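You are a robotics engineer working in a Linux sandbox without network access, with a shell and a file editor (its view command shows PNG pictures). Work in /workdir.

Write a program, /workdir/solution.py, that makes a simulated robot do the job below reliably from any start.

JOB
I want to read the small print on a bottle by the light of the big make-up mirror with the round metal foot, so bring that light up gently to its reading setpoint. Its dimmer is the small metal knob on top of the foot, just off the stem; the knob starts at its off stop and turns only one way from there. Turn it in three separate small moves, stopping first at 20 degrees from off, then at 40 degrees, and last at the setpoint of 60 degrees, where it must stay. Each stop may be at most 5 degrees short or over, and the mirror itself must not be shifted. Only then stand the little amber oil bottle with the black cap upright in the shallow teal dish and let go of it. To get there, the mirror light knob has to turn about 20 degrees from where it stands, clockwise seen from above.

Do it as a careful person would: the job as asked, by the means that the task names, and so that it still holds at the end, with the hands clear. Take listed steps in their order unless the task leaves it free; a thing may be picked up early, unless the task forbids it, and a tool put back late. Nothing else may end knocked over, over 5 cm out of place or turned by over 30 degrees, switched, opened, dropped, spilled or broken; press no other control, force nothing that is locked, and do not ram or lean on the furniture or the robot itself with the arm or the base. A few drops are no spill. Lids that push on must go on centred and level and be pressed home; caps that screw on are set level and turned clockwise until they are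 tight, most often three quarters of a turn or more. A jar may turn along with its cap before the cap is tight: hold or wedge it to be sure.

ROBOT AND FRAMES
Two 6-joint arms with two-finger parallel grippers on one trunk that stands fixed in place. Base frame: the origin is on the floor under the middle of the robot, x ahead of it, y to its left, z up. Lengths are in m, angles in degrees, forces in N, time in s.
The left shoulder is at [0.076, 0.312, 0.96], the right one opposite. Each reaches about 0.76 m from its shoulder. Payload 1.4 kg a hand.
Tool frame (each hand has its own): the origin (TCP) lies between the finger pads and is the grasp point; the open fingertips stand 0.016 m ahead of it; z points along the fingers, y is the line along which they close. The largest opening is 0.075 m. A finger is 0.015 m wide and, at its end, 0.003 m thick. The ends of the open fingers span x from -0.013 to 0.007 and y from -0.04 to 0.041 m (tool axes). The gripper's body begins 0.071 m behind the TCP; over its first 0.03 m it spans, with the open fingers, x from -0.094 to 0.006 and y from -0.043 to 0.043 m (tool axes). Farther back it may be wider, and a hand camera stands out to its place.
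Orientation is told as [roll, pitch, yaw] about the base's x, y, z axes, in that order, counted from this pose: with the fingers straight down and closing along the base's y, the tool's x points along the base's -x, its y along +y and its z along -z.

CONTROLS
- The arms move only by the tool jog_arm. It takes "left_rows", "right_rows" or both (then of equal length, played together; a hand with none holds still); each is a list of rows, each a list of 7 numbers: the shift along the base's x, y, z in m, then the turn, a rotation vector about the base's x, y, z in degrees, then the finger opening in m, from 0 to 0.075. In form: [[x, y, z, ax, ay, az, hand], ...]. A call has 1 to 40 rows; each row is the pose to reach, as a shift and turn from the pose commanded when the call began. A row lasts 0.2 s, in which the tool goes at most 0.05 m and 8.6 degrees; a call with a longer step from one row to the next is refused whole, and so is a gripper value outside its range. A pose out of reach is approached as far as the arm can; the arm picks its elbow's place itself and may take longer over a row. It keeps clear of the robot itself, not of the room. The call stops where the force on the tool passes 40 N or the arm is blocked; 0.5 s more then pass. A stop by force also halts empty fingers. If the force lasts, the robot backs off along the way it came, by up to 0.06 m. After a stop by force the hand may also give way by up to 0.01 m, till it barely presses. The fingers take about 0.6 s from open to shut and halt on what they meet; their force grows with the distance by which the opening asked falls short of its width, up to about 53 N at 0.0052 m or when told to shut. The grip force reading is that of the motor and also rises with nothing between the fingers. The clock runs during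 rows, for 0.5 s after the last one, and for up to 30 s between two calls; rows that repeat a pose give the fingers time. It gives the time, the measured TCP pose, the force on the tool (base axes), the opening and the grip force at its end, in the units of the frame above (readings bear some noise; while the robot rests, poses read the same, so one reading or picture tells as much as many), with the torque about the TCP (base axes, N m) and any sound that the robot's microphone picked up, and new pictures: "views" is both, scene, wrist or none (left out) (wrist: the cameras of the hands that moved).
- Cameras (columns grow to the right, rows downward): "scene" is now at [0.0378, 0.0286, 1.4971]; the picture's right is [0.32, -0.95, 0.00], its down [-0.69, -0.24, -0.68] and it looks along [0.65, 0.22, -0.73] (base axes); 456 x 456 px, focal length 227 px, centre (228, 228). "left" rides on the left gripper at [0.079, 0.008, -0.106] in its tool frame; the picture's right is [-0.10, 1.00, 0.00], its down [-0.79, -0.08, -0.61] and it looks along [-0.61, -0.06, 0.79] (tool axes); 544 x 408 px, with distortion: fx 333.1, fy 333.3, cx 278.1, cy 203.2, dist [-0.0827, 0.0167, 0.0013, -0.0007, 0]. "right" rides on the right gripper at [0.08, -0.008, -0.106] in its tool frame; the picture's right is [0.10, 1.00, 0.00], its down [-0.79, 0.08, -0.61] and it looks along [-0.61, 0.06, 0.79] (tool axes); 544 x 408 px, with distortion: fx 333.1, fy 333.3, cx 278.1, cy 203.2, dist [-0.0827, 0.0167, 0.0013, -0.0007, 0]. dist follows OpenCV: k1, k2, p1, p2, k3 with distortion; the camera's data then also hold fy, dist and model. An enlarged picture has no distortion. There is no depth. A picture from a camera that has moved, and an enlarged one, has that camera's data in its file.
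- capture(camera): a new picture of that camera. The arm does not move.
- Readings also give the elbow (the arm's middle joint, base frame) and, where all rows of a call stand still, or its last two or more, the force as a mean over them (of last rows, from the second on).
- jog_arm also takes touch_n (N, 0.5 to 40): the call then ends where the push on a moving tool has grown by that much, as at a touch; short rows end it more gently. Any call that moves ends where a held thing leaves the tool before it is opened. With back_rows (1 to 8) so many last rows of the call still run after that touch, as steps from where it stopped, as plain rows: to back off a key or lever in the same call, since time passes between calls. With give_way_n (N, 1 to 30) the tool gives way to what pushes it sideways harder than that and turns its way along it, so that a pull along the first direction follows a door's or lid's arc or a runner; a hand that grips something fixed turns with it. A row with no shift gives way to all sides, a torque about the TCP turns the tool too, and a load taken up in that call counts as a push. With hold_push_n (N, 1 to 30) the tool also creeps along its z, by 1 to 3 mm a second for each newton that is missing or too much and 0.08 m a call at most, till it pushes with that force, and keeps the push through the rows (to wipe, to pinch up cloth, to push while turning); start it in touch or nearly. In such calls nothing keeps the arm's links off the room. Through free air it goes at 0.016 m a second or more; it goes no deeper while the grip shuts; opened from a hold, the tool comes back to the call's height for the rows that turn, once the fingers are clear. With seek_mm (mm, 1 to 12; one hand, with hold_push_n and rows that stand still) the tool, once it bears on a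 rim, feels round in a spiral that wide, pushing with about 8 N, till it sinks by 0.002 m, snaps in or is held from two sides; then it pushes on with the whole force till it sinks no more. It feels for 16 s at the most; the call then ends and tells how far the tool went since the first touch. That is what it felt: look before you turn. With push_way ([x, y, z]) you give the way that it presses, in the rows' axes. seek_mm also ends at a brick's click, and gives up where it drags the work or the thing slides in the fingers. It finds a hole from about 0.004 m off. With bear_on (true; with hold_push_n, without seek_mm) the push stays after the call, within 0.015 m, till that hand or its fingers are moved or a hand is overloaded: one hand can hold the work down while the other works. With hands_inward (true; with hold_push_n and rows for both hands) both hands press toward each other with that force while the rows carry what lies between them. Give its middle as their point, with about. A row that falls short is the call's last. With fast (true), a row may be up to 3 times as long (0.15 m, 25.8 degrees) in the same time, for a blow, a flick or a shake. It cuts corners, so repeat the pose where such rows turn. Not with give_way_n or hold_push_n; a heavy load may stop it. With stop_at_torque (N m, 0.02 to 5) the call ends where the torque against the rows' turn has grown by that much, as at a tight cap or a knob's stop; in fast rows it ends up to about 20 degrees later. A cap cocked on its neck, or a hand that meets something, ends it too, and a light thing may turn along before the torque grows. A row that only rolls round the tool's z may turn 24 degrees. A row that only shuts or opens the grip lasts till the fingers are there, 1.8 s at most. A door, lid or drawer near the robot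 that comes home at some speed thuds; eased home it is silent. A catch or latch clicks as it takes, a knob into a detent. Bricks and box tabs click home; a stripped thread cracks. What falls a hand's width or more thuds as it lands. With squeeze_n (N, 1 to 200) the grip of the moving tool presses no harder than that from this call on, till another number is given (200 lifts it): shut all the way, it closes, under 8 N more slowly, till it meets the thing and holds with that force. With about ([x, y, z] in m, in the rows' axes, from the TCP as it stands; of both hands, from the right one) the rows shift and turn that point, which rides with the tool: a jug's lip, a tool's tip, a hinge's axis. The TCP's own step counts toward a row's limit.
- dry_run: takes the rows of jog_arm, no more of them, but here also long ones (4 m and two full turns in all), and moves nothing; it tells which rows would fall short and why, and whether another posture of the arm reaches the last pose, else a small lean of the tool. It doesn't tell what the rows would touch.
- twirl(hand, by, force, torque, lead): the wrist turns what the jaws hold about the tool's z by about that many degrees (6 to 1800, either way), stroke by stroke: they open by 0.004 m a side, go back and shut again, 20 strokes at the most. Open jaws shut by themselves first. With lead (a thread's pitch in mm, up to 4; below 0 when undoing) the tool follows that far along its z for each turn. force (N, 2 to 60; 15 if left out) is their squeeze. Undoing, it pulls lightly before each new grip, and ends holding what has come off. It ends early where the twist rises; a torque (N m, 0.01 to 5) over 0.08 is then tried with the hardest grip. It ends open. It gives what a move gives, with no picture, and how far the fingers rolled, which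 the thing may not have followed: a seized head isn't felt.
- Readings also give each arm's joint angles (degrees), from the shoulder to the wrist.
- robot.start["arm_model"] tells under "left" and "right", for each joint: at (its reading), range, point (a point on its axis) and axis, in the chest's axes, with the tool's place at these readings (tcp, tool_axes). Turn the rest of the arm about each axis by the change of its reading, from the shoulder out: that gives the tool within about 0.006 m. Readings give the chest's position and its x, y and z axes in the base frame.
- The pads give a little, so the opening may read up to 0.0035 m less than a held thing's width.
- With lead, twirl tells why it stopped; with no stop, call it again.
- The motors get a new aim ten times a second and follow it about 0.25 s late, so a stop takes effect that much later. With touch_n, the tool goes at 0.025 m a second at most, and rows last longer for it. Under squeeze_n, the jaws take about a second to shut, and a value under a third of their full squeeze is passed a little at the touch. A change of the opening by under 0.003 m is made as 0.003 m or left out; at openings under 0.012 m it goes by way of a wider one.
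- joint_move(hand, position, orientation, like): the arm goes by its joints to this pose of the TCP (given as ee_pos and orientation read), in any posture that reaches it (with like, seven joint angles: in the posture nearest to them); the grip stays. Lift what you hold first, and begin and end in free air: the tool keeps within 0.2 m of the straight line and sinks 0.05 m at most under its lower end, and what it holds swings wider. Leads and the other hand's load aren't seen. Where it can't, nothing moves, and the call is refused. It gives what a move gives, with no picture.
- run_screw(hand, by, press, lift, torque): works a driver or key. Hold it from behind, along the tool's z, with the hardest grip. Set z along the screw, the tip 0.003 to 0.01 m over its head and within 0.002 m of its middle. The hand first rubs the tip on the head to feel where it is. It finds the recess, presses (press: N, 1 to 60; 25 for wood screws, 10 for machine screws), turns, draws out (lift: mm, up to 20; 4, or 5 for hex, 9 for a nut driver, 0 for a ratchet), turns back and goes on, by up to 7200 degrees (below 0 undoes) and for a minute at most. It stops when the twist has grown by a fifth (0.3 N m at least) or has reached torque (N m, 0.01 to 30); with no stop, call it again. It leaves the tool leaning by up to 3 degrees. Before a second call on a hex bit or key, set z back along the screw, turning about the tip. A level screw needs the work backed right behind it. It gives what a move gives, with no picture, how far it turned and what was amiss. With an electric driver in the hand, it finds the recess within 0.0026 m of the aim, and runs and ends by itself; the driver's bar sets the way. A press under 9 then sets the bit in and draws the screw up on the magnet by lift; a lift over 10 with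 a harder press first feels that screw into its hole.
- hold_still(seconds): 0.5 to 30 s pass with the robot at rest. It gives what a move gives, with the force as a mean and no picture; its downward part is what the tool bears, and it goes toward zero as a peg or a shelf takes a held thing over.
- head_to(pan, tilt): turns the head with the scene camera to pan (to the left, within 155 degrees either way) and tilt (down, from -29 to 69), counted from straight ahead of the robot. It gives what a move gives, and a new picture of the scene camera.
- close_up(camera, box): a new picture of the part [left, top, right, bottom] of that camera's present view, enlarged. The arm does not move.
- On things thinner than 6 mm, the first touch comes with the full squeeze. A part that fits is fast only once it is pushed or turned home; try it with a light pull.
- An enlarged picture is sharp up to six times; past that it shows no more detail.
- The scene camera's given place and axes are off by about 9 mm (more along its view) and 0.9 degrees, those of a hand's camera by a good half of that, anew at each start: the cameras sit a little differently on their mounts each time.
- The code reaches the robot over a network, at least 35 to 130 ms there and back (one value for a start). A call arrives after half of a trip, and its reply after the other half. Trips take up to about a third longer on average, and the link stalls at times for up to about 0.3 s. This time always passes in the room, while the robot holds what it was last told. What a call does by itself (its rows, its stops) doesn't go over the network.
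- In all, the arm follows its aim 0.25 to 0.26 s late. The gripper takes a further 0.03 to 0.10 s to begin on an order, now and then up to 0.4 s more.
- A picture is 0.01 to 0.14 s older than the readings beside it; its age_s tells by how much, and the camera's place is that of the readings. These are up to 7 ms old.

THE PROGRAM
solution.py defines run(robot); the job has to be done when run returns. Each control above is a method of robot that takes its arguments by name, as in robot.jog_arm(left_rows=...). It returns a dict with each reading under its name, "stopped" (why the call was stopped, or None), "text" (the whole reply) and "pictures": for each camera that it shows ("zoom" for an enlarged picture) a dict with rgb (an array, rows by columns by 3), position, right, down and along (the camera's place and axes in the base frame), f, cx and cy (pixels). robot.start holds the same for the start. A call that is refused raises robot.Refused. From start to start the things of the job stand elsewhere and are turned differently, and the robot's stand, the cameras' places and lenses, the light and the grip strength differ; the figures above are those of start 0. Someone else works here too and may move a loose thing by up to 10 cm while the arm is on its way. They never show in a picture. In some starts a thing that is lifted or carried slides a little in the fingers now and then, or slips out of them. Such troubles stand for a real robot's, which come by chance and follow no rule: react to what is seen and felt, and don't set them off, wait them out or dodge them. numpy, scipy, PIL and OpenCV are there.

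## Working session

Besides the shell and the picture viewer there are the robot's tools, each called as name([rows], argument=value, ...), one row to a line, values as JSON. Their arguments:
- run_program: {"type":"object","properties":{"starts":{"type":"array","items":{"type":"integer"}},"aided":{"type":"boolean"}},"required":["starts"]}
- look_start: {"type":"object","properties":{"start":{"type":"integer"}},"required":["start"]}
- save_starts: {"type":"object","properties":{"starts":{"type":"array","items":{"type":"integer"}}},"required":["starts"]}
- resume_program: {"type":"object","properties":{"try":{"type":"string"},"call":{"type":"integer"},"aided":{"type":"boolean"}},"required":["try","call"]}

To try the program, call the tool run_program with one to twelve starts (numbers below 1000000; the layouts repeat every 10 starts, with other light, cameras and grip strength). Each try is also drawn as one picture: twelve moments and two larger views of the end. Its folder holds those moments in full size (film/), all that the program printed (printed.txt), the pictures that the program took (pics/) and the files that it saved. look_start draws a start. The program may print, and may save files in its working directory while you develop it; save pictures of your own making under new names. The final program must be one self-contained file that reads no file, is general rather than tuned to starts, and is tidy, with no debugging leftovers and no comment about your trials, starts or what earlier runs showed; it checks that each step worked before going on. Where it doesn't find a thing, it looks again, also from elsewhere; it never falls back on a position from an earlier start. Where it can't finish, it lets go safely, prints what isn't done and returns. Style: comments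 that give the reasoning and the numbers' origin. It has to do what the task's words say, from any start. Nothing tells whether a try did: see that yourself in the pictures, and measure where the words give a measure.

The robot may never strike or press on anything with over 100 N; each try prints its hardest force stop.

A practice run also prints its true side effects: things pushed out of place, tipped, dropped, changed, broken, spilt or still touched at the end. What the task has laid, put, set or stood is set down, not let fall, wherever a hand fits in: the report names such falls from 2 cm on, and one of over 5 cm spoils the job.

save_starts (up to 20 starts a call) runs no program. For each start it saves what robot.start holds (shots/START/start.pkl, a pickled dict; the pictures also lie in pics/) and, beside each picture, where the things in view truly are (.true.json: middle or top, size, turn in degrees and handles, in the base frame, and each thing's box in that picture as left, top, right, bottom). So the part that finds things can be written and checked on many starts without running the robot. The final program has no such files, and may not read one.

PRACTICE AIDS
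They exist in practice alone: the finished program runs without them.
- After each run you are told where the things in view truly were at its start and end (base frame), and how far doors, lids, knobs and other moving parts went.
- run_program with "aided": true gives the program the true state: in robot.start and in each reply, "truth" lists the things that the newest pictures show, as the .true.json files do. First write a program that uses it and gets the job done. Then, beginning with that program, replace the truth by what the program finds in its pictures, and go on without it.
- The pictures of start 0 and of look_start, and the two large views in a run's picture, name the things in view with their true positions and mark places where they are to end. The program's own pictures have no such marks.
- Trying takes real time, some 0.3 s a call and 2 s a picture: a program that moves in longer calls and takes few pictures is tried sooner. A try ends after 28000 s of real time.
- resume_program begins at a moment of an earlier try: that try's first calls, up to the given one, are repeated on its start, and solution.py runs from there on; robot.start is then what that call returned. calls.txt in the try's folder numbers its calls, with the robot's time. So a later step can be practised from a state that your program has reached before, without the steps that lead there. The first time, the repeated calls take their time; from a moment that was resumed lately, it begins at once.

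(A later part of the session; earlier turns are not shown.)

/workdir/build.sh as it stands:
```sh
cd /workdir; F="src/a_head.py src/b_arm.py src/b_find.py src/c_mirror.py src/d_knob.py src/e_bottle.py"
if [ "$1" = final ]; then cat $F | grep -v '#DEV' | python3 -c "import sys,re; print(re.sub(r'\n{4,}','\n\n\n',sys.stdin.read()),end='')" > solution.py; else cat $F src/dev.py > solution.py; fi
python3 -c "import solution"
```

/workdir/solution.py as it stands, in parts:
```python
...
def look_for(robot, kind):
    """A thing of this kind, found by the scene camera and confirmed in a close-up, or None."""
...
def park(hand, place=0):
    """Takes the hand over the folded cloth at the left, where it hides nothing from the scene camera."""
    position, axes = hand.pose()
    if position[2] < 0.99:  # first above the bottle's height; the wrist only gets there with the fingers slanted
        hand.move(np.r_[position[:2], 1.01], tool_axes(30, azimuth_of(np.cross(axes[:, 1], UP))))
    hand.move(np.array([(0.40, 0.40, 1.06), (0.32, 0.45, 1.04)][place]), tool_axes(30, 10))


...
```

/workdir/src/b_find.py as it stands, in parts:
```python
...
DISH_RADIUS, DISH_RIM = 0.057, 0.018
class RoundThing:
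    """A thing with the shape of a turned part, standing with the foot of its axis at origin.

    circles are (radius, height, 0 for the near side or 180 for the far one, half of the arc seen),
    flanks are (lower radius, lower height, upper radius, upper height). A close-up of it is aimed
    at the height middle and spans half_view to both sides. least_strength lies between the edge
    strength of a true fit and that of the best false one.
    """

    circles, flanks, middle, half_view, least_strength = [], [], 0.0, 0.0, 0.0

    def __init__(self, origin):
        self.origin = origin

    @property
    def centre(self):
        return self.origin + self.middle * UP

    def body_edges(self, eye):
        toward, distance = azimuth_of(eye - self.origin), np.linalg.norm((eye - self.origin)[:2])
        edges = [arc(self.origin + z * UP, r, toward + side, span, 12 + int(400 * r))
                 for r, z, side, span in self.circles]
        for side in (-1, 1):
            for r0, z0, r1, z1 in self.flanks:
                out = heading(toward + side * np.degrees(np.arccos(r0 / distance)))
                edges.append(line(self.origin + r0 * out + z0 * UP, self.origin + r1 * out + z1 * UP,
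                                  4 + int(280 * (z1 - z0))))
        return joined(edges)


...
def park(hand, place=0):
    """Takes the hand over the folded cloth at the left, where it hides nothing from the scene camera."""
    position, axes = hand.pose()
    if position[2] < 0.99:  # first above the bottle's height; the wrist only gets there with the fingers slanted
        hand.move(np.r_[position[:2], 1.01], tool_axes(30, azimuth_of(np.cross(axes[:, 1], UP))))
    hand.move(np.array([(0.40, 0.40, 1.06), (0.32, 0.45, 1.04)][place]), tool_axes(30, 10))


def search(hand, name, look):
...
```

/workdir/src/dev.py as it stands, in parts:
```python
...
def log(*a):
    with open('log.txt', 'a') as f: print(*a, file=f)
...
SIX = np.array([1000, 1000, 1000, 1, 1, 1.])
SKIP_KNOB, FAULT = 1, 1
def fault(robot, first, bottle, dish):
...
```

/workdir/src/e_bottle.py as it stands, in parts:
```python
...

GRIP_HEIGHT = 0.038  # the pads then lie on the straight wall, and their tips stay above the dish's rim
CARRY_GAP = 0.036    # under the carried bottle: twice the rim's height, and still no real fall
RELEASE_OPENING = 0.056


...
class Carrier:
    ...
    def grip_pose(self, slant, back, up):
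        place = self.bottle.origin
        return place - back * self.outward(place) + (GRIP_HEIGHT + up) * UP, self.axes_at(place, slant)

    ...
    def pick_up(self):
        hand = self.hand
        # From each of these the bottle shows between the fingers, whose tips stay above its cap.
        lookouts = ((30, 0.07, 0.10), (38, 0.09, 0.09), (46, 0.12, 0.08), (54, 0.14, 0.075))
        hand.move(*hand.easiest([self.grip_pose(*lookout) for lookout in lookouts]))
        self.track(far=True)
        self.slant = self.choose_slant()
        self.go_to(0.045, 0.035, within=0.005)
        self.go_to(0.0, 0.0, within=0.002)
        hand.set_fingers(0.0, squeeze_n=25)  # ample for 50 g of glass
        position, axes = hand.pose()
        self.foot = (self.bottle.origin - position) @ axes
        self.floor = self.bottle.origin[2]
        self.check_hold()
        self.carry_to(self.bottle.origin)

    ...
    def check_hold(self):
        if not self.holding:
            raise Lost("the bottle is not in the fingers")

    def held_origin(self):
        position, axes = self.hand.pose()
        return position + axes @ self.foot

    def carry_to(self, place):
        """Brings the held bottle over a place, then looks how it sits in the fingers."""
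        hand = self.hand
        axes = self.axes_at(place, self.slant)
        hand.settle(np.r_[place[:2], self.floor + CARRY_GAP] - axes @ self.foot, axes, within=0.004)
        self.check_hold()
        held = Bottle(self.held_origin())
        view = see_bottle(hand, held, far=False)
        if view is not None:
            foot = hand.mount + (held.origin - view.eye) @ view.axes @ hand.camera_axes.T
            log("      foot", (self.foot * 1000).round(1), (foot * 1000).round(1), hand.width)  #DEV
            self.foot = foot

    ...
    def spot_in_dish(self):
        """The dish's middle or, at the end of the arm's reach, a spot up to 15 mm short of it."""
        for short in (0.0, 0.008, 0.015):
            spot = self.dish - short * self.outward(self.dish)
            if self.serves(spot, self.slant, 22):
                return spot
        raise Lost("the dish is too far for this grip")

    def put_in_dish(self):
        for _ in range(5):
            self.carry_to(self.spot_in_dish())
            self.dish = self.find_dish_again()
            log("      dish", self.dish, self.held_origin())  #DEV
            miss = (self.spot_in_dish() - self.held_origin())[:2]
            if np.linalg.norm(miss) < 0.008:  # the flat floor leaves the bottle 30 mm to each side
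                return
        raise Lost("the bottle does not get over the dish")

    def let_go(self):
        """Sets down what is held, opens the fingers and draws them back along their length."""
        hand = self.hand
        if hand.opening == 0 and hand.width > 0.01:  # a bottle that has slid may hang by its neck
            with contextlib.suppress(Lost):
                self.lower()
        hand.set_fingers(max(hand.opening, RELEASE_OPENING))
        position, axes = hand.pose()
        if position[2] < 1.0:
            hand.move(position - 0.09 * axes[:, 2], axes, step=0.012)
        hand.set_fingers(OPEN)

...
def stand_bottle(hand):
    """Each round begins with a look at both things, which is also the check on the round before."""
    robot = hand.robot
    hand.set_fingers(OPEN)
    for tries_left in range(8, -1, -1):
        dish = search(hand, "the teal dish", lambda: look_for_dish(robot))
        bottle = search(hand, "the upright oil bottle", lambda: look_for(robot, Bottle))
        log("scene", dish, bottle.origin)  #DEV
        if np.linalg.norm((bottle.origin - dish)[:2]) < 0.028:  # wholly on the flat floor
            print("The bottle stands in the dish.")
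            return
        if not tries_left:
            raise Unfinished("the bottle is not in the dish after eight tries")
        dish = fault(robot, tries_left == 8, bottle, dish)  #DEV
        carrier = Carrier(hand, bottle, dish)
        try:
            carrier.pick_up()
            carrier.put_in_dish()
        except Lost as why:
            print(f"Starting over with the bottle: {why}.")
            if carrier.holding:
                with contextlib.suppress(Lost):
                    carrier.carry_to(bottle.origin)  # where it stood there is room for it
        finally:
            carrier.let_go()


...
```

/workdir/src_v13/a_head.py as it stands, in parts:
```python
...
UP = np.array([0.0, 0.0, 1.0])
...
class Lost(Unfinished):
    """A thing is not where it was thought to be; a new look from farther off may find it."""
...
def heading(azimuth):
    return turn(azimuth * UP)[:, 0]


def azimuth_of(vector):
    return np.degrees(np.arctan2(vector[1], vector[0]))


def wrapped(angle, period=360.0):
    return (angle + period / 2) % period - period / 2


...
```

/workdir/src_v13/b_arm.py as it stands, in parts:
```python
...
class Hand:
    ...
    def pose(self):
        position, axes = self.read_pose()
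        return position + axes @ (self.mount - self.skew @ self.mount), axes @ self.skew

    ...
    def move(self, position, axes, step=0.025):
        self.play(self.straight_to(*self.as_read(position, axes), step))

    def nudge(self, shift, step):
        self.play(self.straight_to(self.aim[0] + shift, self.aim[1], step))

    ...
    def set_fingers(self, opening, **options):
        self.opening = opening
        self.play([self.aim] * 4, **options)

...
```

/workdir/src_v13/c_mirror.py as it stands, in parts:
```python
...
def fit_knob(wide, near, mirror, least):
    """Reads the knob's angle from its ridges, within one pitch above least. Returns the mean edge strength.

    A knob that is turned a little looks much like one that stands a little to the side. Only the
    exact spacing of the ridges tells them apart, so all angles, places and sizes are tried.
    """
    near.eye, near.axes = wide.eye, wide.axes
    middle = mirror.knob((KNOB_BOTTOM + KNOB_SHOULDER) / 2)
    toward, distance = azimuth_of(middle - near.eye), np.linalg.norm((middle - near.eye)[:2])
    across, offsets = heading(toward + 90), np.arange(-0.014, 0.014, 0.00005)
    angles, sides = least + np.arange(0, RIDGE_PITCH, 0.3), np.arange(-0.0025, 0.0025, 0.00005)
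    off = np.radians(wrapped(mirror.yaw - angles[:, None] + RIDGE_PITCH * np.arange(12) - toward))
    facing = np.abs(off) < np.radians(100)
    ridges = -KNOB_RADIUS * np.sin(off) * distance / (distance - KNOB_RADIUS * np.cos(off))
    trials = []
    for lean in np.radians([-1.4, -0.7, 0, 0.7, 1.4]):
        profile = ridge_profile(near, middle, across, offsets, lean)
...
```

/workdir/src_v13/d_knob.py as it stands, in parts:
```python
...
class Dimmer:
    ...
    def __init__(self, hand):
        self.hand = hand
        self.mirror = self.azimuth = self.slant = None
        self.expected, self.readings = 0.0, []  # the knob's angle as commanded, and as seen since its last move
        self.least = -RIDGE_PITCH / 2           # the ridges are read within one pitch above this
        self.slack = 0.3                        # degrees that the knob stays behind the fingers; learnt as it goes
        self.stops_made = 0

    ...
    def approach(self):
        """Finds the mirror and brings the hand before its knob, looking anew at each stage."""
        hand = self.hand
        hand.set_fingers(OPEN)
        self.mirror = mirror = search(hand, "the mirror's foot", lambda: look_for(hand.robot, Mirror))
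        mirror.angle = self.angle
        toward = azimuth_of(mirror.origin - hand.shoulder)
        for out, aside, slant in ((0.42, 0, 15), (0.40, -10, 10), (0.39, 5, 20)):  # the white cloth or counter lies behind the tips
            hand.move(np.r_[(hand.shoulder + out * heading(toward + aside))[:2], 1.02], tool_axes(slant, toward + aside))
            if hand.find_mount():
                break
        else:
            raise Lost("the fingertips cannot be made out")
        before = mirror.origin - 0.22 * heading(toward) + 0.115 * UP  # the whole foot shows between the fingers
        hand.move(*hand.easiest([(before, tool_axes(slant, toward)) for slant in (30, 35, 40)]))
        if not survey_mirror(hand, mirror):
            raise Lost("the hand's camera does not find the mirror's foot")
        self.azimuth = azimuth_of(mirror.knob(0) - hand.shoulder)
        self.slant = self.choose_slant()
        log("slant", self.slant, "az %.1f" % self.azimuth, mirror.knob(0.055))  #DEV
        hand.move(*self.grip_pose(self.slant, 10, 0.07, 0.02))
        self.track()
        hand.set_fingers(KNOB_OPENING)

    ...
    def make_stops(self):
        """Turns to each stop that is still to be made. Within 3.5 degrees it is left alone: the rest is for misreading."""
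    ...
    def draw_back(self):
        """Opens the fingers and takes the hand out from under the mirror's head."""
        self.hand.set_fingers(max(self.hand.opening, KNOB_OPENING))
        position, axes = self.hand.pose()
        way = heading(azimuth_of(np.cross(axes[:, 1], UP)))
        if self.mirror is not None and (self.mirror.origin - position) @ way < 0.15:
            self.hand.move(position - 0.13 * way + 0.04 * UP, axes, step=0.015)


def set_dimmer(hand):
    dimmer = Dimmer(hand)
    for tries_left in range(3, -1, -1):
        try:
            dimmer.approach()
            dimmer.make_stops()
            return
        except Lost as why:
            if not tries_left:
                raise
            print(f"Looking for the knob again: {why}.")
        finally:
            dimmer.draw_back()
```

```bash
cd /workdir && for s in 2000 2001 2002 2003 2004 2005 2006 2007 2008 2009; do echo "== $s $(grep FAULT runs/014_start$s/log.txt) | $(grep -E '^   bottle s' runs/014_start$s/log.txt | head -2| awk '{print $3}' | tr '\n' ' ')| $(grep -E '^   (rim|dish)' runs/014_start$s/log.txt | awk '{print $1,$2}' | tr '\n' ' ')"; grep -E "^      dish" runs/014_start$s/log.txt | tail -1;  grep -E "^scene" runs/014_start$s/log.txt | tail -1; done; grep -A30 "      dish" runs/014_start2005/log.txt | tail -24 | tr '\n' ';' | tr -s ' '
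```

```text
== 2000 FAULT dish [-0.0497 -0.0827 -0.    ] | 0.76 0.78 | dish 0.99 dish 0.23 dish 0.86 rim 0.62 dish 0.39 rim 0.54 dish 0.86 
      dish [0.4863 0.1414 0.8968] [0.4831 0.1444 0.9304]
scene [0.484  0.1434 0.9   ] [0.5004 0.143  0.9   ]
== 2001 FAULT bottle [ 0.0278 -0.0691 -0.    ] | 0.74 0.79 | dish 1.00 dish 0.31 rim 0.58 dish 0.69 rim 0.63 dish 0.82 
      dish [0.5772 0.1162 0.8958] [0.5802 0.1092 0.9315]
scene [0.569 0.114 0.9  ] [0.5878 0.1089 0.9   ]
== 2002 FAULT dish [-0.0116 -0.0512 -0.    ] | 0.83 0.80 | dish 0.99 dish 0.94 rim 0.64 dish 0.86 rim 0.67 dish 0.81 
      dish [0.6942 0.2449 0.9066] [0.6962 0.2473 0.9408]
scene [0.6923 0.2278 0.9   ] [0.7195 0.2339 0.9   ]
== 2003 FAULT dish [-0.0368  0.0882 -0.    ] | 0.73 0.74 | dish 1.00 dish 0.17 dish 0.81 rim 0.52 dish 0.73 rim 0.61 dish 0.83 
      dish [0.5183 0.1391 0.8999] [0.5244 0.1347 0.9326]
scene [0.5218 0.1418 0.9   ] [0.5423 0.137  0.9   ]
== 2004 FAULT bottle [ 0.0294 -0.0502 -0.    ] | 0.80 0.78 | dish 0.99 dish 0.38 rim 0.65 dish 0.74 rim 0.58 dish 0.83 
      dish [0.5257 0.063  0.9006] [0.5322 0.0608 0.9384]
scene [0.5143 0.0623 0.9   ] [0.5349 0.058  0.9   ]
== 2005 FAULT dish [-0.0685 -0.022  -0.    ] | 0.76 0.77 | dish 1.00 dish 0.37 rim 0.70 dish 0.66 rim 0.60 dish 0.85 
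      dish [0.5313 0.0814 0.8979] [0.5364 0.0772 0.9332]
scene [0.5253 0.0802 0.9   ] [0.5487 0.0708 0.9   ]
== 2006 FAULT bottle [-0.0045  0.0567 -0.    ] | 0.18 0.70 | dish 1.00 dish 1.00 dish 0.77 rim 0.60 dish 0.78 rim 0.59 dish 0.81 
      dish [0.5071 0.2238 0.9029] [0.5083 0.2229 0.9371]
scene [0.5071 0.2093 0.9   ] [0.5225 0.2096 0.9   ]
== 2007 FAULT bottle [-0.0398  0.0604 -0.    ] | 0.49 0.76 | dish 0.99 dish 0.99 dish 0.70 rim 0.62 dish 0.70 rim 0.58 dish 0.82 
      dish [0.487  0.1383 0.9037] [0.4844 0.1404 0.9387]
scene [0.476  0.1306 0.9   ] [0.4873 0.1342 0.9   ]
== 2008 FAULT bottle [-0.0874 -0.0054 -0.    ] | 0.15 0.74 | dish 1.00 dish 1.00 dish 0.71 rim 0.59 dish 0.83 
      dish [0.5123 0.0075 0.8978] [0.5121 0.0037 0.9327]
scene [0.5163 0.0198 0.9   ] [0.5286 0.0147 0.9   ]
== 2009 FAULT bottle [-0.0609 -0.0352 -0.    ] | 0.22 0.76 | dish 1.00 dish 1.00 dish 0.65 rim 0.54 dish 0.79 
      dish [0.5697 0.0665 0.8994] [0.5661 0.0648 0.9365]
scene [0.5587 0.0618 0.9   ] [0.5682 0.0587 0.9   ]
 foot [25.8 -0. 26.9] [25.4 -0.1 27. ] 0.031; dish 0.66; rim 0.60 [0.5277 0.0828 0.9 ]; dish [0.5313 0.0814 0.8979] [0.5364 0.0772 0.9332]; down 13.5 35.3; down 9.5 35.3; down 6.4 34.4; down 5.8 31.1; down 4.0 28.9; down 3.7 25.2; down 2.6 22.3; down 0.4 20.5; down -0.6 17.5; down -2.0 14.9; down -2.6 11.5; down -3.8 8.7; down -5.2 6.1; down -8.4 5.3; down -12.3 5.3; down -16.2 5.2; dish 0.85; likely [0.63 0.41 0.37]; confirm Bottle [0.549 0.071 0.9 ] 0.75;scene [0.5253 0.0802 0.9 ] [0.5487 0.0708 0.9 ];
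```

```bash
cd /workdir && python3 - <<'E'
p='src/e_bottle.py'; s=open(p).read()
def rep(a,b):
    global s
    assert s.count(a)==1,(a,s.count(a))
    s=s.replace(a,b)
rep('''RELEASE_OPENING = 0.056
''','''RELEASE_OPENING = 0.056  # 12 mm of air at each side of the bottle
ON_FLAT_FLOOR = 0.028    # this near the dish's middle, the bottle stands wholly on its flat floor
''')
rep('''GRIP_HEIGHT = 0.038  # the pads''','''GRIP_HEIGHT = 0.038      # the pads''')
rep('''CARRY_GAP = 0.036    # under''','''CARRY_GAP = 0.036        # under''')
rep('''        hand.set_fingers(0.0, squeeze_n=25)  # ample for 50 g of glass
        position, axes = hand.pose()
        self.foot = (self.bottle.origin - position) @ axes
        self.floor = self.bottle.origin[2]
        self.check_hold()
''','''        position, axes = hand.pose()
        self.foot = (self.bottle.origin - position) @ axes
        self.floor = self.bottle.origin[2]
        hand.set_fingers(0.0, squeeze_n=25)  # ample for 50 g of glass
        self.check_hold()
''')
rep('''    @property
    def holding(self):
        return self.hand.opening == 0 and abs(self.hand.width - 0.031) < 0.004  # the body's width less the pads' give
''','''    @property
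    def gripping(self):
        """Whether any part of the bottle is between the shut fingers; its neck is 20 mm wide."""
        return self.hand.opening == 0 and self.hand.width > 0.01

    @property
    def holding(self):
        return self.gripping and abs(self.hand.width - 0.031) < 0.004  # the body's width less the pads' give
''')
rep('''    def carry_to(self, place):''','''    def carry_to(self, place, gap=CARRY_GAP):''')
rep('''self.floor + CARRY_GAP] - axes''','''self.floor + gap] - axes''')
rep('''            miss = (self.spot_in_dish() - self.held_origin())[:2]
            if np.linalg.norm(miss) < 0.008:  # the flat floor leaves the bottle 30 mm to each side
                return
        raise Lost("the bottle does not get over the dish")
''','''            if apart(self.spot_in_dish(), self.held_origin()) < 0.012:
                # Left to itself the sinking arm strays by a centimetre, so it is steered till near the floor.
                self.carry_to(self.spot_in_dish(), gap=0.014)
                return
        raise Lost("the bottle does not get over the dish")

    def take_back(self):
        """After a mishap, brings the bottle over the place where it stood, where there is room for it.

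        One that has slid down to its neck hangs 3 cm lower, and is only moved if it is over the dish's rim.
        """
        if self.holding:
            self.carry_to(self.bottle.origin)
        elif self.gripping and ON_FLAT_FLOOR < apart(self.held_origin(), self.dish) < DISH_RADIUS + 0.023:
            self.hand.nudge(0.04 * UP, step=0.008)
            self.hand.move(*self.grip_pose(self.slant, 0.0, CARRY_GAP + 0.035), step=0.008)
''')
rep('''        if hand.opening == 0 and hand.width > 0.01:  # a bottle that has slid may hang by its neck
''','''        if self.gripping:
''')
rep('''        if np.linalg.norm((bottle.origin - dish)[:2]) < 0.028:  # wholly on the flat floor
''','''        # On the dish's raised floor the bottle seems 7 mm farther from the scene camera than it is.
        if apart(bottle.origin - 0.007 * heading(azimuth_of(dish)), dish) < ON_FLAT_FLOOR:
''')
rep('''            if carrier.holding:
                with contextlib.suppress(Lost):
                    carrier.carry_to(bottle.origin)  # where it stood there is room for it
''','''            with contextlib.suppress(Lost):
                carrier.take_back()
''')
rep('''        for _ in range(5):
            self.carry_to(self.spot_in_dish())
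''','''        slip(self)  #DEV
        for _ in range(5):
            self.carry_to(self.spot_in_dish())
''')
open(p,'w').write(s)
p='src/a_head.py'; s=open(p).read()
rep('''def wrapped(''','''def apart(one, other):
    """Horizontal distance between two places."""
    return np.linalg.norm((one - other)[:2])


def wrapped(''')
open(p,'w').write(s)
p='src/b_find.py'; s=open(p).read()
rep("np.linalg.norm((eye - self.origin)[:2])","apart(eye, self.origin)")
open(p,'w').write(s)
p='src/c_mirror.py'; s=open(p).read()
rep("np.linalg.norm((middle - near.eye)[:2])","apart(middle, near.eye)")
open(p,'w').write(s)
p='src/dev.py'; s=open(p).read()
rep("SKIP_KNOB, FAULT = 1, 1","SKIP_KNOB, FAULT, SLIP = 1, 0, [1]")
s+='''def slip(c):
    if not SLIP: return
    SLIP.pop(); h = c.hand
    d = c.bottle.origin - c.dish; d[2] = 0
    rng = np.random.default_rng(int(h.robot.start['pictures']['scene']['rgb'].sum()) % 2**31); r = rng.uniform(0.04, 0.068)
    c.carry_to(c.dish + r * d / np.linalg.norm(d))
    h.opening = 0
    h.reply = h.robot.jog_arm(left_rows=[[0, 0, 0, 0, 0, 0, w] for w in (0.035, 0.0, 0.0, 0.0)])
    log("SLIP", r, h.width, h.reply['stopped'])
    c.check_hold()
'''
open(p,'w').write(s)
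E
sh build.sh
```

```text
(no output)
```

run_program(starts=[2011,2012,2015,2016])

```text
start 2011: the program ran to its end; ended at 67 s after 68 calls; force stops 0; side effects: bath oil tipped; picture: runs/015_start2011/film.png
truly, at the start (base frame, m): oil dropper bottle middle [0.413, 0.151, 0.94], turned -83.0 degrees; ring dish middle [0.572, 0.117, 0.909], turned -147.0 degrees; white face cloth middle [0.503, 0.403, 0.907], its own corners [[0.371, 0.295, 0.905], [0.375, 0.3, 0.91], [0.669, 0.368, 0.908], [0.665, 0.371, 0.903]], 50% lying open; main cupboard inner door middle [0.42, -0.205, 0.592], turned to 0.0 degrees (shut 0.0, open 100.0); lid middle [0.413, 0.151, 0.974], turned -83.0 degrees; main cupboard outer door middle [0.463, -0.57, 0.592], turned to 0.0 degrees (shut 0.0, open 92.0)
truly, at the end (base frame, m): oil dropper bottle middle [0.435, 0.123, 0.916], turned -92.0 degrees; ring dish middle [0.572, 0.117, 0.909], turned -147.0 degrees; white face cloth middle [0.503, 0.403, 0.907], its own corners [[0.371, 0.295, 0.905], [0.375, 0.3, 0.91], [0.669, 0.368, 0.908], [0.665, 0.371, 0.903]], 50% lying open; main cupboard inner door middle [0.42, -0.205, 0.592], turned to 0.0 degrees (shut 0.0, open 100.0); lid middle [0.401, 0.124, 0.916], turned -92.0 degrees; main cupboard outer door middle [0.463, -0.57, 0.592], turned to 0.0 degrees (shut 0.0, open 92.0); lighted make-up mirror middle [0.751, 0.421, 1.096], turned -89.0 degrees; top vanity drawer middle [0.547, 0.186, 0.771], slid to 0.0 (shut 0.0, open 0.38)
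truly, parts that move: main cupboard inner door turns from 0 (shut) to 100 (open) degrees: 0 at the start, 0 to 0 on the way, 0 at the end; main cupboard outer door turns from 0 (shut) to 92 (open) degrees: 0 at the start, 0 to 0 on the way, 0 at the end; top vanity drawer slides from 0 (shut) to 380 (open) mm: 0 at the start, 0 to 0 on the way, 0 at the end; lighted mirror head turns from -10 (shut) to 32 (open) degrees: 29.6 at the start, 29.6 to 29.6 on the way, 29.6 at the end; mirror light knob turns from 0 (shut) to 90 (open) degrees: 0 at the start, 0 to 0 on the way, 0 at the end; flosser button slides from 0 (shut) to 2 (open) mm: -0 at the start, -0 to -0 on the way, -0 at the end; second vanity drawer slides from 0 (shut) to 380 (open) mm: 0 at the start, 0 to 0 on the way, 0 at the end; white mirror head turns from -15 (shut) to 35 (open) degrees: 17.1 at the start, 17.1 to 17.1 on the way, 17.1 at the end
Starting over with the bottle: the bottle is not in the fingers.
Not done: standing the bottle in the dish. Reason: the upright oil bottle is nowhere to be seen.

start 2012: the program ran to its end; ended at 154 s after 102 calls; force stops 0; side effects: none; picture: runs/015_start2012/film.png
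truly, at the start (base frame, m): oil dropper bottle middle [0.596, 0.085, 0.94], turned -51.0 degrees; ring dish middle [0.689, 0.241, 0.909], turned -62.0 degrees; white face cloth middle [0.538, 0.347, 0.907], its own corners [[0.484, 0.185, 0.905], [0.485, 0.191, 0.91], [0.696, 0.405, 0.908], [0.692, 0.405, 0.903]], 50% lying open; corner cupboard inner door middle [0.323, 0.368, 0.592], turned to 0.0 degrees (shut 0.0, open 100.0); lid middle [0.596, 0.085, 0.974], turned -51.0 degrees; top vanity drawer middle [0.691, 0.186, 0.771], slid to 0.0 (shut 0.0, open 0.38)
truly, at the end (base frame, m): oil dropper bottle middle [0.696, 0.242, 0.944], turned -47.0 degrees; ring dish middle [0.689, 0.241, 0.909], turned -62.0 degrees; white face cloth middle [0.538, 0.347, 0.907], its own corners [[0.484, 0.185, 0.905], [0.485, 0.191, 0.91], [0.696, 0.405, 0.908], [0.692, 0.405, 0.903]], 50% lying open; lid middle [0.696, 0.242, 0.978], turned -47.0 degrees; lighted make-up mirror middle [0.738, 0.494, 1.096], turned -57.0 degrees; basin plug middle [0.495, 0.562, 0.751], turned -51.0 degrees; toothpaste tube middle [0.581, 0.678, 0.912], turned 127.0 degrees; power flosser middle [0.691, 0.632, 1.036], turned -39.0 degrees; hand soap bottle middle [0.615, 0.733, 0.982], turned -31.0 degrees; lighted mirror head middle [0.738, 0.494, 1.282], turned to 29.6 degrees (shut -10.0, open 32.0); flosser base cord middle [0.822, 0.538, 0.999]
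truly, parts that move: corner cupboard inner door turns from 0 (shut) to 100 (open) degrees: 0 at the start, 0 to 0 on the way, 0 at the end; top vanity drawer slides from 0 (shut) to 380 (open) mm: 0 at the start, 0 to 0 on the way, 0 at the end; soap pump slides from 0 (shut) to 12 (open) mm: -0 at the start, -0 to -0 on the way, -0 at the end; corner tap lever turns from 0 (shut) to 24 (open) degrees: -0 at the start, -0 to -0 on the way, -0 at the end; lighted mirror head turns from -10 (shut) to 32 (open) degrees: 29.6 at the start, 29.6 to 29.6 on the way, 29.6 at the end; mirror light knob turns from 0 (shut) to 90 (open) degrees: 0 at the start, 0 to 0 on the way, 0 at the end; flosser button slides from 0 (shut) to 2 (open) mm: -0 at the start, -0 to -0 on the way, -0 at the end; second vanity drawer slides from 0 (shut) to 380 (open) mm: 0 at the start, 0 to 0 on the way, 0 at the end
Starting over with the bottle: the bottle is not in the fingers.
The bottle stands in the dish.

start 2015: the program ran to its end; ended at 101 s after 72 calls; force stops 0; side effects: none; picture: runs/015_start2015/film.png
truly, at the start (base frame, m): oil dropper bottle middle [0.385, 0.105, 0.94], turned -83.0 degrees; ring dish middle [0.523, 0.08, 0.909], turned 64.0 degrees; white face cloth middle [0.476, 0.358, 0.907], its own corners [[0.344, 0.249, 0.905], [0.348, 0.254, 0.91], [0.641, 0.323, 0.908], [0.637, 0.325, 0.903]], 50% lying open; main cupboard inner door middle [0.392, -0.251, 0.592], turned to 0.0 degrees (shut 0.0, open 100.0); lid middle [0.385, 0.105, 0.974], turned -83.0 degrees; basin plug middle [0.555, 0.563, 0.751], turned -83.0 degrees; main cupboard outer door middle [0.435, -0.616, 0.592], turned to 0.0 degrees (shut 0.0, open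 92.0); corner cupboard inner door middle [0.305, 0.49, 0.592], turned to 0.0 degrees (shut 0.0, open 100.0)
truly, at the end (base frame, m): oil dropper bottle middle [0.531, 0.077, 0.944], turned -77.0 degrees; ring dish middle [0.523, 0.08, 0.909], turned 64.0 degrees; white face cloth middle [0.476, 0.358, 0.907], its own corners [[0.344, 0.249, 0.905], [0.348, 0.254, 0.91], [0.641, 0.323, 0.908], [0.637, 0.325, 0.903]], 50% lying open; main cupboard inner door middle [0.392, -0.251, 0.592], turned to 0.0 degrees (shut 0.0, open 100.0); lighted make-up mirror middle [0.723, 0.375, 1.096], turned -89.0 degrees; lid middle [0.531, 0.077, 0.978], turned -77.0 degrees; power flosser middle [0.758, 0.517, 1.036], turned -71.0 degrees; basin plug middle [0.555, 0.563, 0.751], turned -83.0 degrees; lighted mirror head middle [0.723, 0.375, 1.282], turned to 29.6 degrees (shut -10.0, open 32.0); top vanity drawer middle [0.519, 0.14, 0.771], slid to 0.0 (shut 0.0, open 0.38); flosser base middle [0.758, 0.517, 0.912], turned -83.0 degrees; soap pump middle [0.745, 0.643, 1.095], slid to -0.0 (shut 0.0, open 0.012); flosser base cord middle [0.818, 0.367, 0.999]; hand soap bottle middle [0.747, 0.643, 0.982], turned -63.0 degrees; mirror cord middle [0.811, 0.273, 1.041]; main cupboard outer door middle [0.435, -0.616, 0.592], turned to 0.0 degrees (shut 0.0, open 92.0)
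truly, parts that move: main cupboard inner door turns from 0 (shut) to 100 (open) degrees: 0 at the start, 0 to 0 on the way, 0 at the end; main cupboard outer door turns from 0 (shut) to 92 (open) degrees: 0 at the start, 0 to 0 on the way, 0 at the end; corner cupboard inner door turns from 0 (shut) to 100 (open) degrees: 0 at the start, 0 to 0 on the way, 0 at the end; lighted mirror head turns from -10 (shut) to 32 (open) degrees: 29.6 at the start, 29.6 to 29.6 on the way, 29.6 at the end; top vanity drawer slides from 0 (shut) to 380 (open) mm: 0 at the start, 0 to 0 on the way, 0 at the end; soap pump slides from 0 (shut) to 12 (open) mm: -0 at the start, -0 to -0 on the way, -0 at the end; mirror light knob turns from 0 (shut) to 90 (open) degrees: 0 at the start, 0 to 0 on the way, 0 at the end; flosser button slides from 0 (shut) to 2 (open) mm: -0 at the start, -0 to -0 on the way, -0 at the end
Starting over with the bottle: the bottle is not in the fingers.
The bottle stands in the dish.

start 2016: the program ran to its end; ended at 66 s after 48 calls; force stops 0; side effects: none; picture: runs/015_start2016/film.png
truly, at the start (base frame, m): oil dropper bottle middle [0.408, 0.151, 0.94], turned -84.0 degrees; ring dish middle [0.508, 0.224, 0.909], turned -6.0 degrees; white face cloth middle [0.501, 0.403, 0.907], its own corners [[0.368, 0.296, 0.905], [0.372, 0.301, 0.91], [0.666, 0.366, 0.908], [0.662, 0.369, 0.903]], 50% lying open; main cupboard inner door middle [0.411, -0.204, 0.592], turned to 0.0 degrees (shut 0.0, open 100.0); lid middle [0.408, 0.151, 0.974], turned -84.0 degrees; main cupboard outer door middle [0.45, -0.57, 0.592], turned to 0.0 degrees (shut 0.0, open 92.0)
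truly, at the end (base frame, m): oil dropper bottle middle [0.517, 0.223, 0.944], turned -70.0 degrees; ring dish middle [0.508, 0.224, 0.909], turned -6.0 degrees; white face cloth middle [0.501, 0.403, 0.907], its own corners [[0.368, 0.296, 0.905], [0.372, 0.301, 0.91], [0.666, 0.366, 0.908], [0.662, 0.369, 0.903]], 50% lying open; lid middle [0.517, 0.223, 0.978], turned -70.0 degrees; main cupboard inner door middle [0.411, -0.204, 0.592], turned to 0.0 degrees (shut 0.0, open 100.0); lighted make-up mirror middle [0.749, 0.418, 1.096], turned -89.0 degrees; top vanity drawer middle [0.542, 0.185, 0.771], slid to 0.0 (shut 0.0, open 0.38); lighted mirror head middle [0.749, 0.418, 1.282], turned to 29.6 degrees (shut -10.0, open 32.0); power flosser middle [0.785, 0.559, 1.036], turned -72.0 degrees; basin plug middle [0.582, 0.607, 0.751], turned -84.0 degrees; main cupboard outer door middle [0.45, -0.57, 0.592], turned to 0.0 degrees (shut 0.0, open 92.0); mirror cord middle [0.835, 0.314, 1.041]; flosser base middle [0.785, 0.559, 0.912], turned -84.0 degrees; flosser base cord middle [0.844, 0.409, 0.999]
truly, parts that move: main cupboard inner door turns from 0 (shut) to 100 (open) degrees: 0 at the start, 0 to 0 on the way, 0 at the end; main cupboard outer door turns from 0 (shut) to 92 (open) degrees: 0 at the start, 0 to 0 on the way, 0 at the end; top vanity drawer slides from 0 (shut) to 380 (open) mm: 0 at the start, 0 to 0 on the way, 0 at the end; lighted mirror head turns from -10 (shut) to 32 (open) degrees: 29.6 at the start, 29.6 to 29.6 on the way, 29.6 at the end; mirror light knob turns from 0 (shut) to 90 (open) degrees: 0 at the start, 0 to 0 on the way, 0 at the end; flosser button slides from 0 (shut) to 2 (open) mm: -0 at the start,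 -0 to -0 on the way, -0 at the end; second vanity drawer slides from 0 (shut) to 380 (open) mm: 0 at the start, 0 to 0 on the way, 0 at the end
The bottle stands in the dish.
```

```bash
cd /workdir && for s in 2011 2012 2015 2016; do echo "== $s"; grep -A9 "SLIP" runs/015_start$s/log.txt | grep -v settle | cut -c1-120 | head -7; done; grep -n "SKIP_KNOB, FAULT" src/dev.py
```

```text
== 2011
SLIP 0.0630242662773003 0.0 None
   dish 0.97
   likely [0.42 0.37 0.33]
   confirm Bottle [0.808 0.58  0.9  ] 0.33
   confirm Bottle [0.393 0.116 0.9  ] 0.32
   confirm Bottle [0.716 0.017 0.9  ] 0.24
   likely [0.37 0.32 0.31]
== 2012
SLIP 0.06452499225495452 0.0223 None
      down 12.3 56.8
      down 13.9 51.2
      down 14.5 46.6
      down 12.4 44.7
      down 9.7 43.4
      down 9.6 39.5
== 2015
SLIP 0.06422530465392823 0.0 None
   dish 0.94
   likely [0.63 0.41 0.4 ]
   confirm Bottle [0.436 0.1   0.9  ] 0.69
scene [0.52  0.089 0.9  ] [0.4365 0.1004 0.9   ]
   bottle s 0.75 turn [-0.2 -1.3  0. ] shift [ 15.5 -11.2   6.7]
      origin [0.452  0.0892 0.9067] TRUE None
== 2016
SLIP 0.04001427247623017 0.0289 None
   bottle s 0.73 turn [ 4.4 -5.8 -0. ] shift [ 8.1  1.7 -4.3]
      foot [27.7 -0.2 28.6] [39.6 -3.1 41.1] 0.0289
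   dish 0.66
   rim 0.59 [0.5048 0.2226 0.9   ]
      dish [0.5069 0.2225 0.9022] [0.5025 0.2143 0.9186]
   bottle s 0.71 turn [ 4.4 -4.9 -0. ] shift [ 9.1  4.9 10.9]
40:SKIP_KNOB, FAULT, SLIP = 1, 0, [1]
```

View /workdir/runs/015_start2011/film.png

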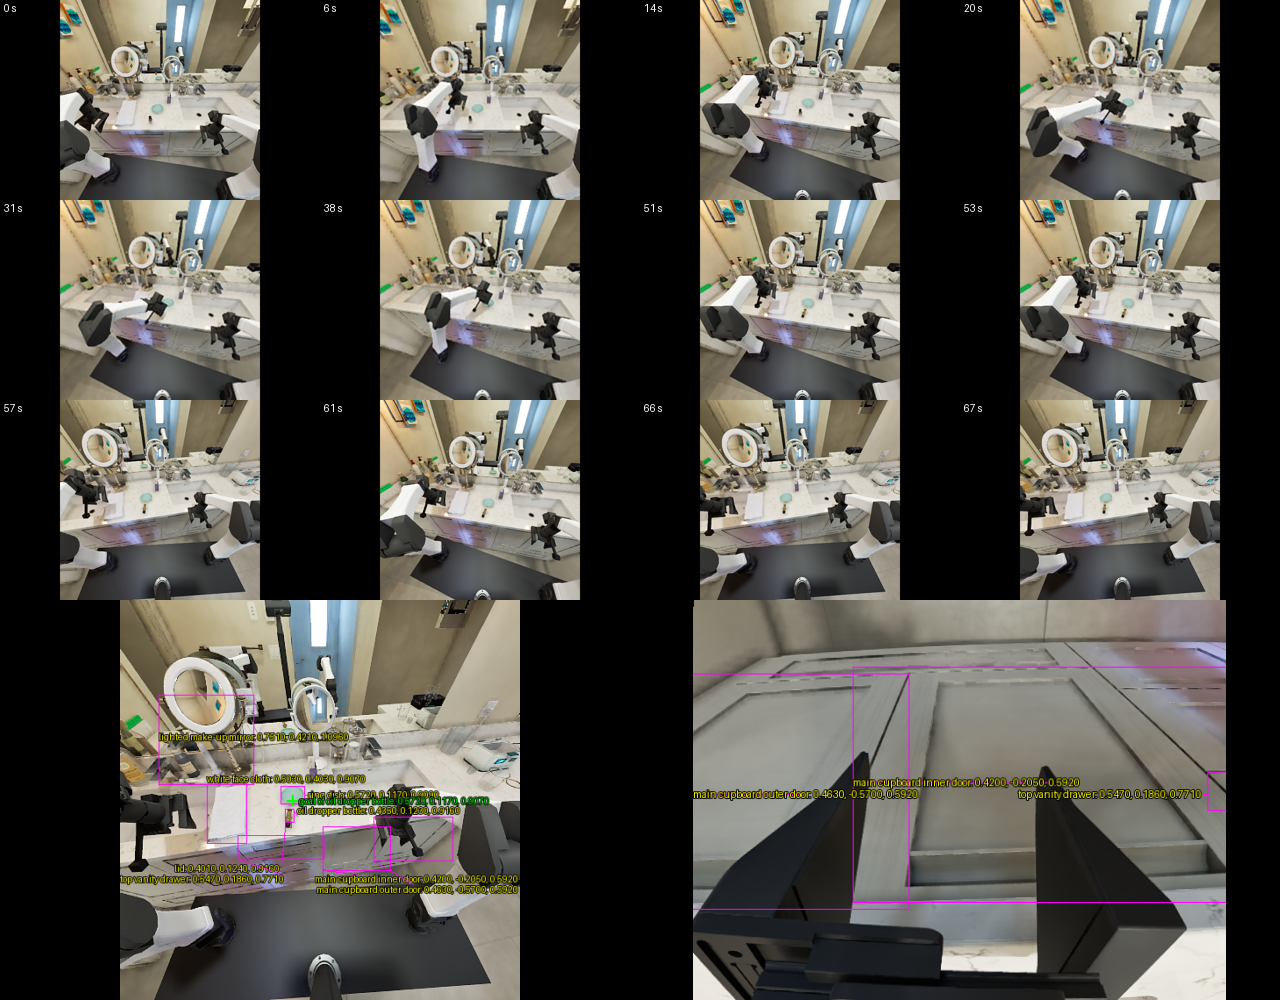

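```bash
cd /workdir && python3 - <<'E'
def rep(a,b):
    global s
    assert s.count(a)==1,(a,s.count(a))
    s=s.replace(a,b)
p='src/d_knob.py'; s=open(p).read()
rep('''        self.mirror = self.azimuth = self.slant = None
''','''        self.mirror = self.azimuth = self.slant = None
        self.stood_at = None                    # the mirror's place as the scene camera has it
''')
rep('''        mirror.angle = self.angle
        toward =''','''        self.stood_at, mirror.angle = mirror.origin, self.angle
        toward =''')
rep('''            self.hand.move(position - 0.13 * way + 0.04 * UP, axes, step=0.015)
''','''            self.hand.move(position - 0.13 * way + 0.04 * UP, axes, step=0.015)

    def check_mirror(self):
        """The scene camera errs alike each time, so a second look shows a shift of a few millimetres."""
        park(self.hand)
        mirror = look_for(self.hand.robot, Mirror)
        if mirror is None:
            print("Not confirmed: that the mirror stands where it stood.")
        else:
            print(f"The mirror is seen {1000 * apart(mirror.origin, self.stood_at):.0f} mm from where it stood.")
''')
rep('''            dimmer.make_stops()
            return
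''','''            dimmer.make_stops()
            break
''')
rep('''        finally:
            dimmer.draw_back()
''','''        finally:
            dimmer.draw_back()
    dimmer.check_mirror()
''')
open(p,'w').write(s)
p='src/dev.py'; s=open(p).read()
rep("SKIP_KNOB, FAULT, SLIP = 1, 0, [1]","SKIP_KNOB, FAULT, SLIP = 0, 0, []")
open(p,'w').write(s)
E
sh build.sh final && wc -l solution.py && grep -n -i -E "log\(|REC\b|DRAW|TRIALS|Spy|fault|slip\(|SKIP|dump" solution.py; python3 -m pyflakes solution.py 2>&1 | head; awk 'length>120{print FILENAME":"NR": "length}' solution.py
```

```text
1224 solution.py
138:            smooth = cv2.GaussianBlur(np.log(self.rgb.astype(np.float32) + 20), (0, 0), blur)
251:    trials = []
256:        trials.append((strength, trial.shifted(shift)))
258:    for _, trial in sorted(trials, key=lambda trial: -trial[0])[:8]:
557:    colours = np.log(sample(view.rgb.astype(np.float32), pixels) + 8)
642:        """The knob's outline and ridges. ridges numbers them; by default those that face the eye."""
669:        grey = np.log(sample(view.rgb, view.project(np.stack([blade + s * across for s in (0, -0.002, 0.002)])))
699:    trials = []
703:        trials.append((outline + 0.15 * mirror.pointer_darkness(view), mirror.yaw))
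704:    mirror.yaw = max(trials)[1]
724:    colours = np.log(sample(view.rgb.astype(np.float32), view.project(points)) + 20)
746:    trials = []
753:            trials.append((scores.max(), sides[side], angles[angle], size, lean))
754:    _, side, angle, *_ = max(trials)
947:    def draw_back(self):
977:            dimmer.draw_back()
1167:        """Sets down what is held, opens the fingers and draws them back along their length."""
python3.13: No module named pyflakes
solution.py:536: 122
solution.py:565: 125
solution.py:573: 123
solution.py:842: 132
solution.py:843: 121
solution.py:937: 123
solution.py:1012: 126
```

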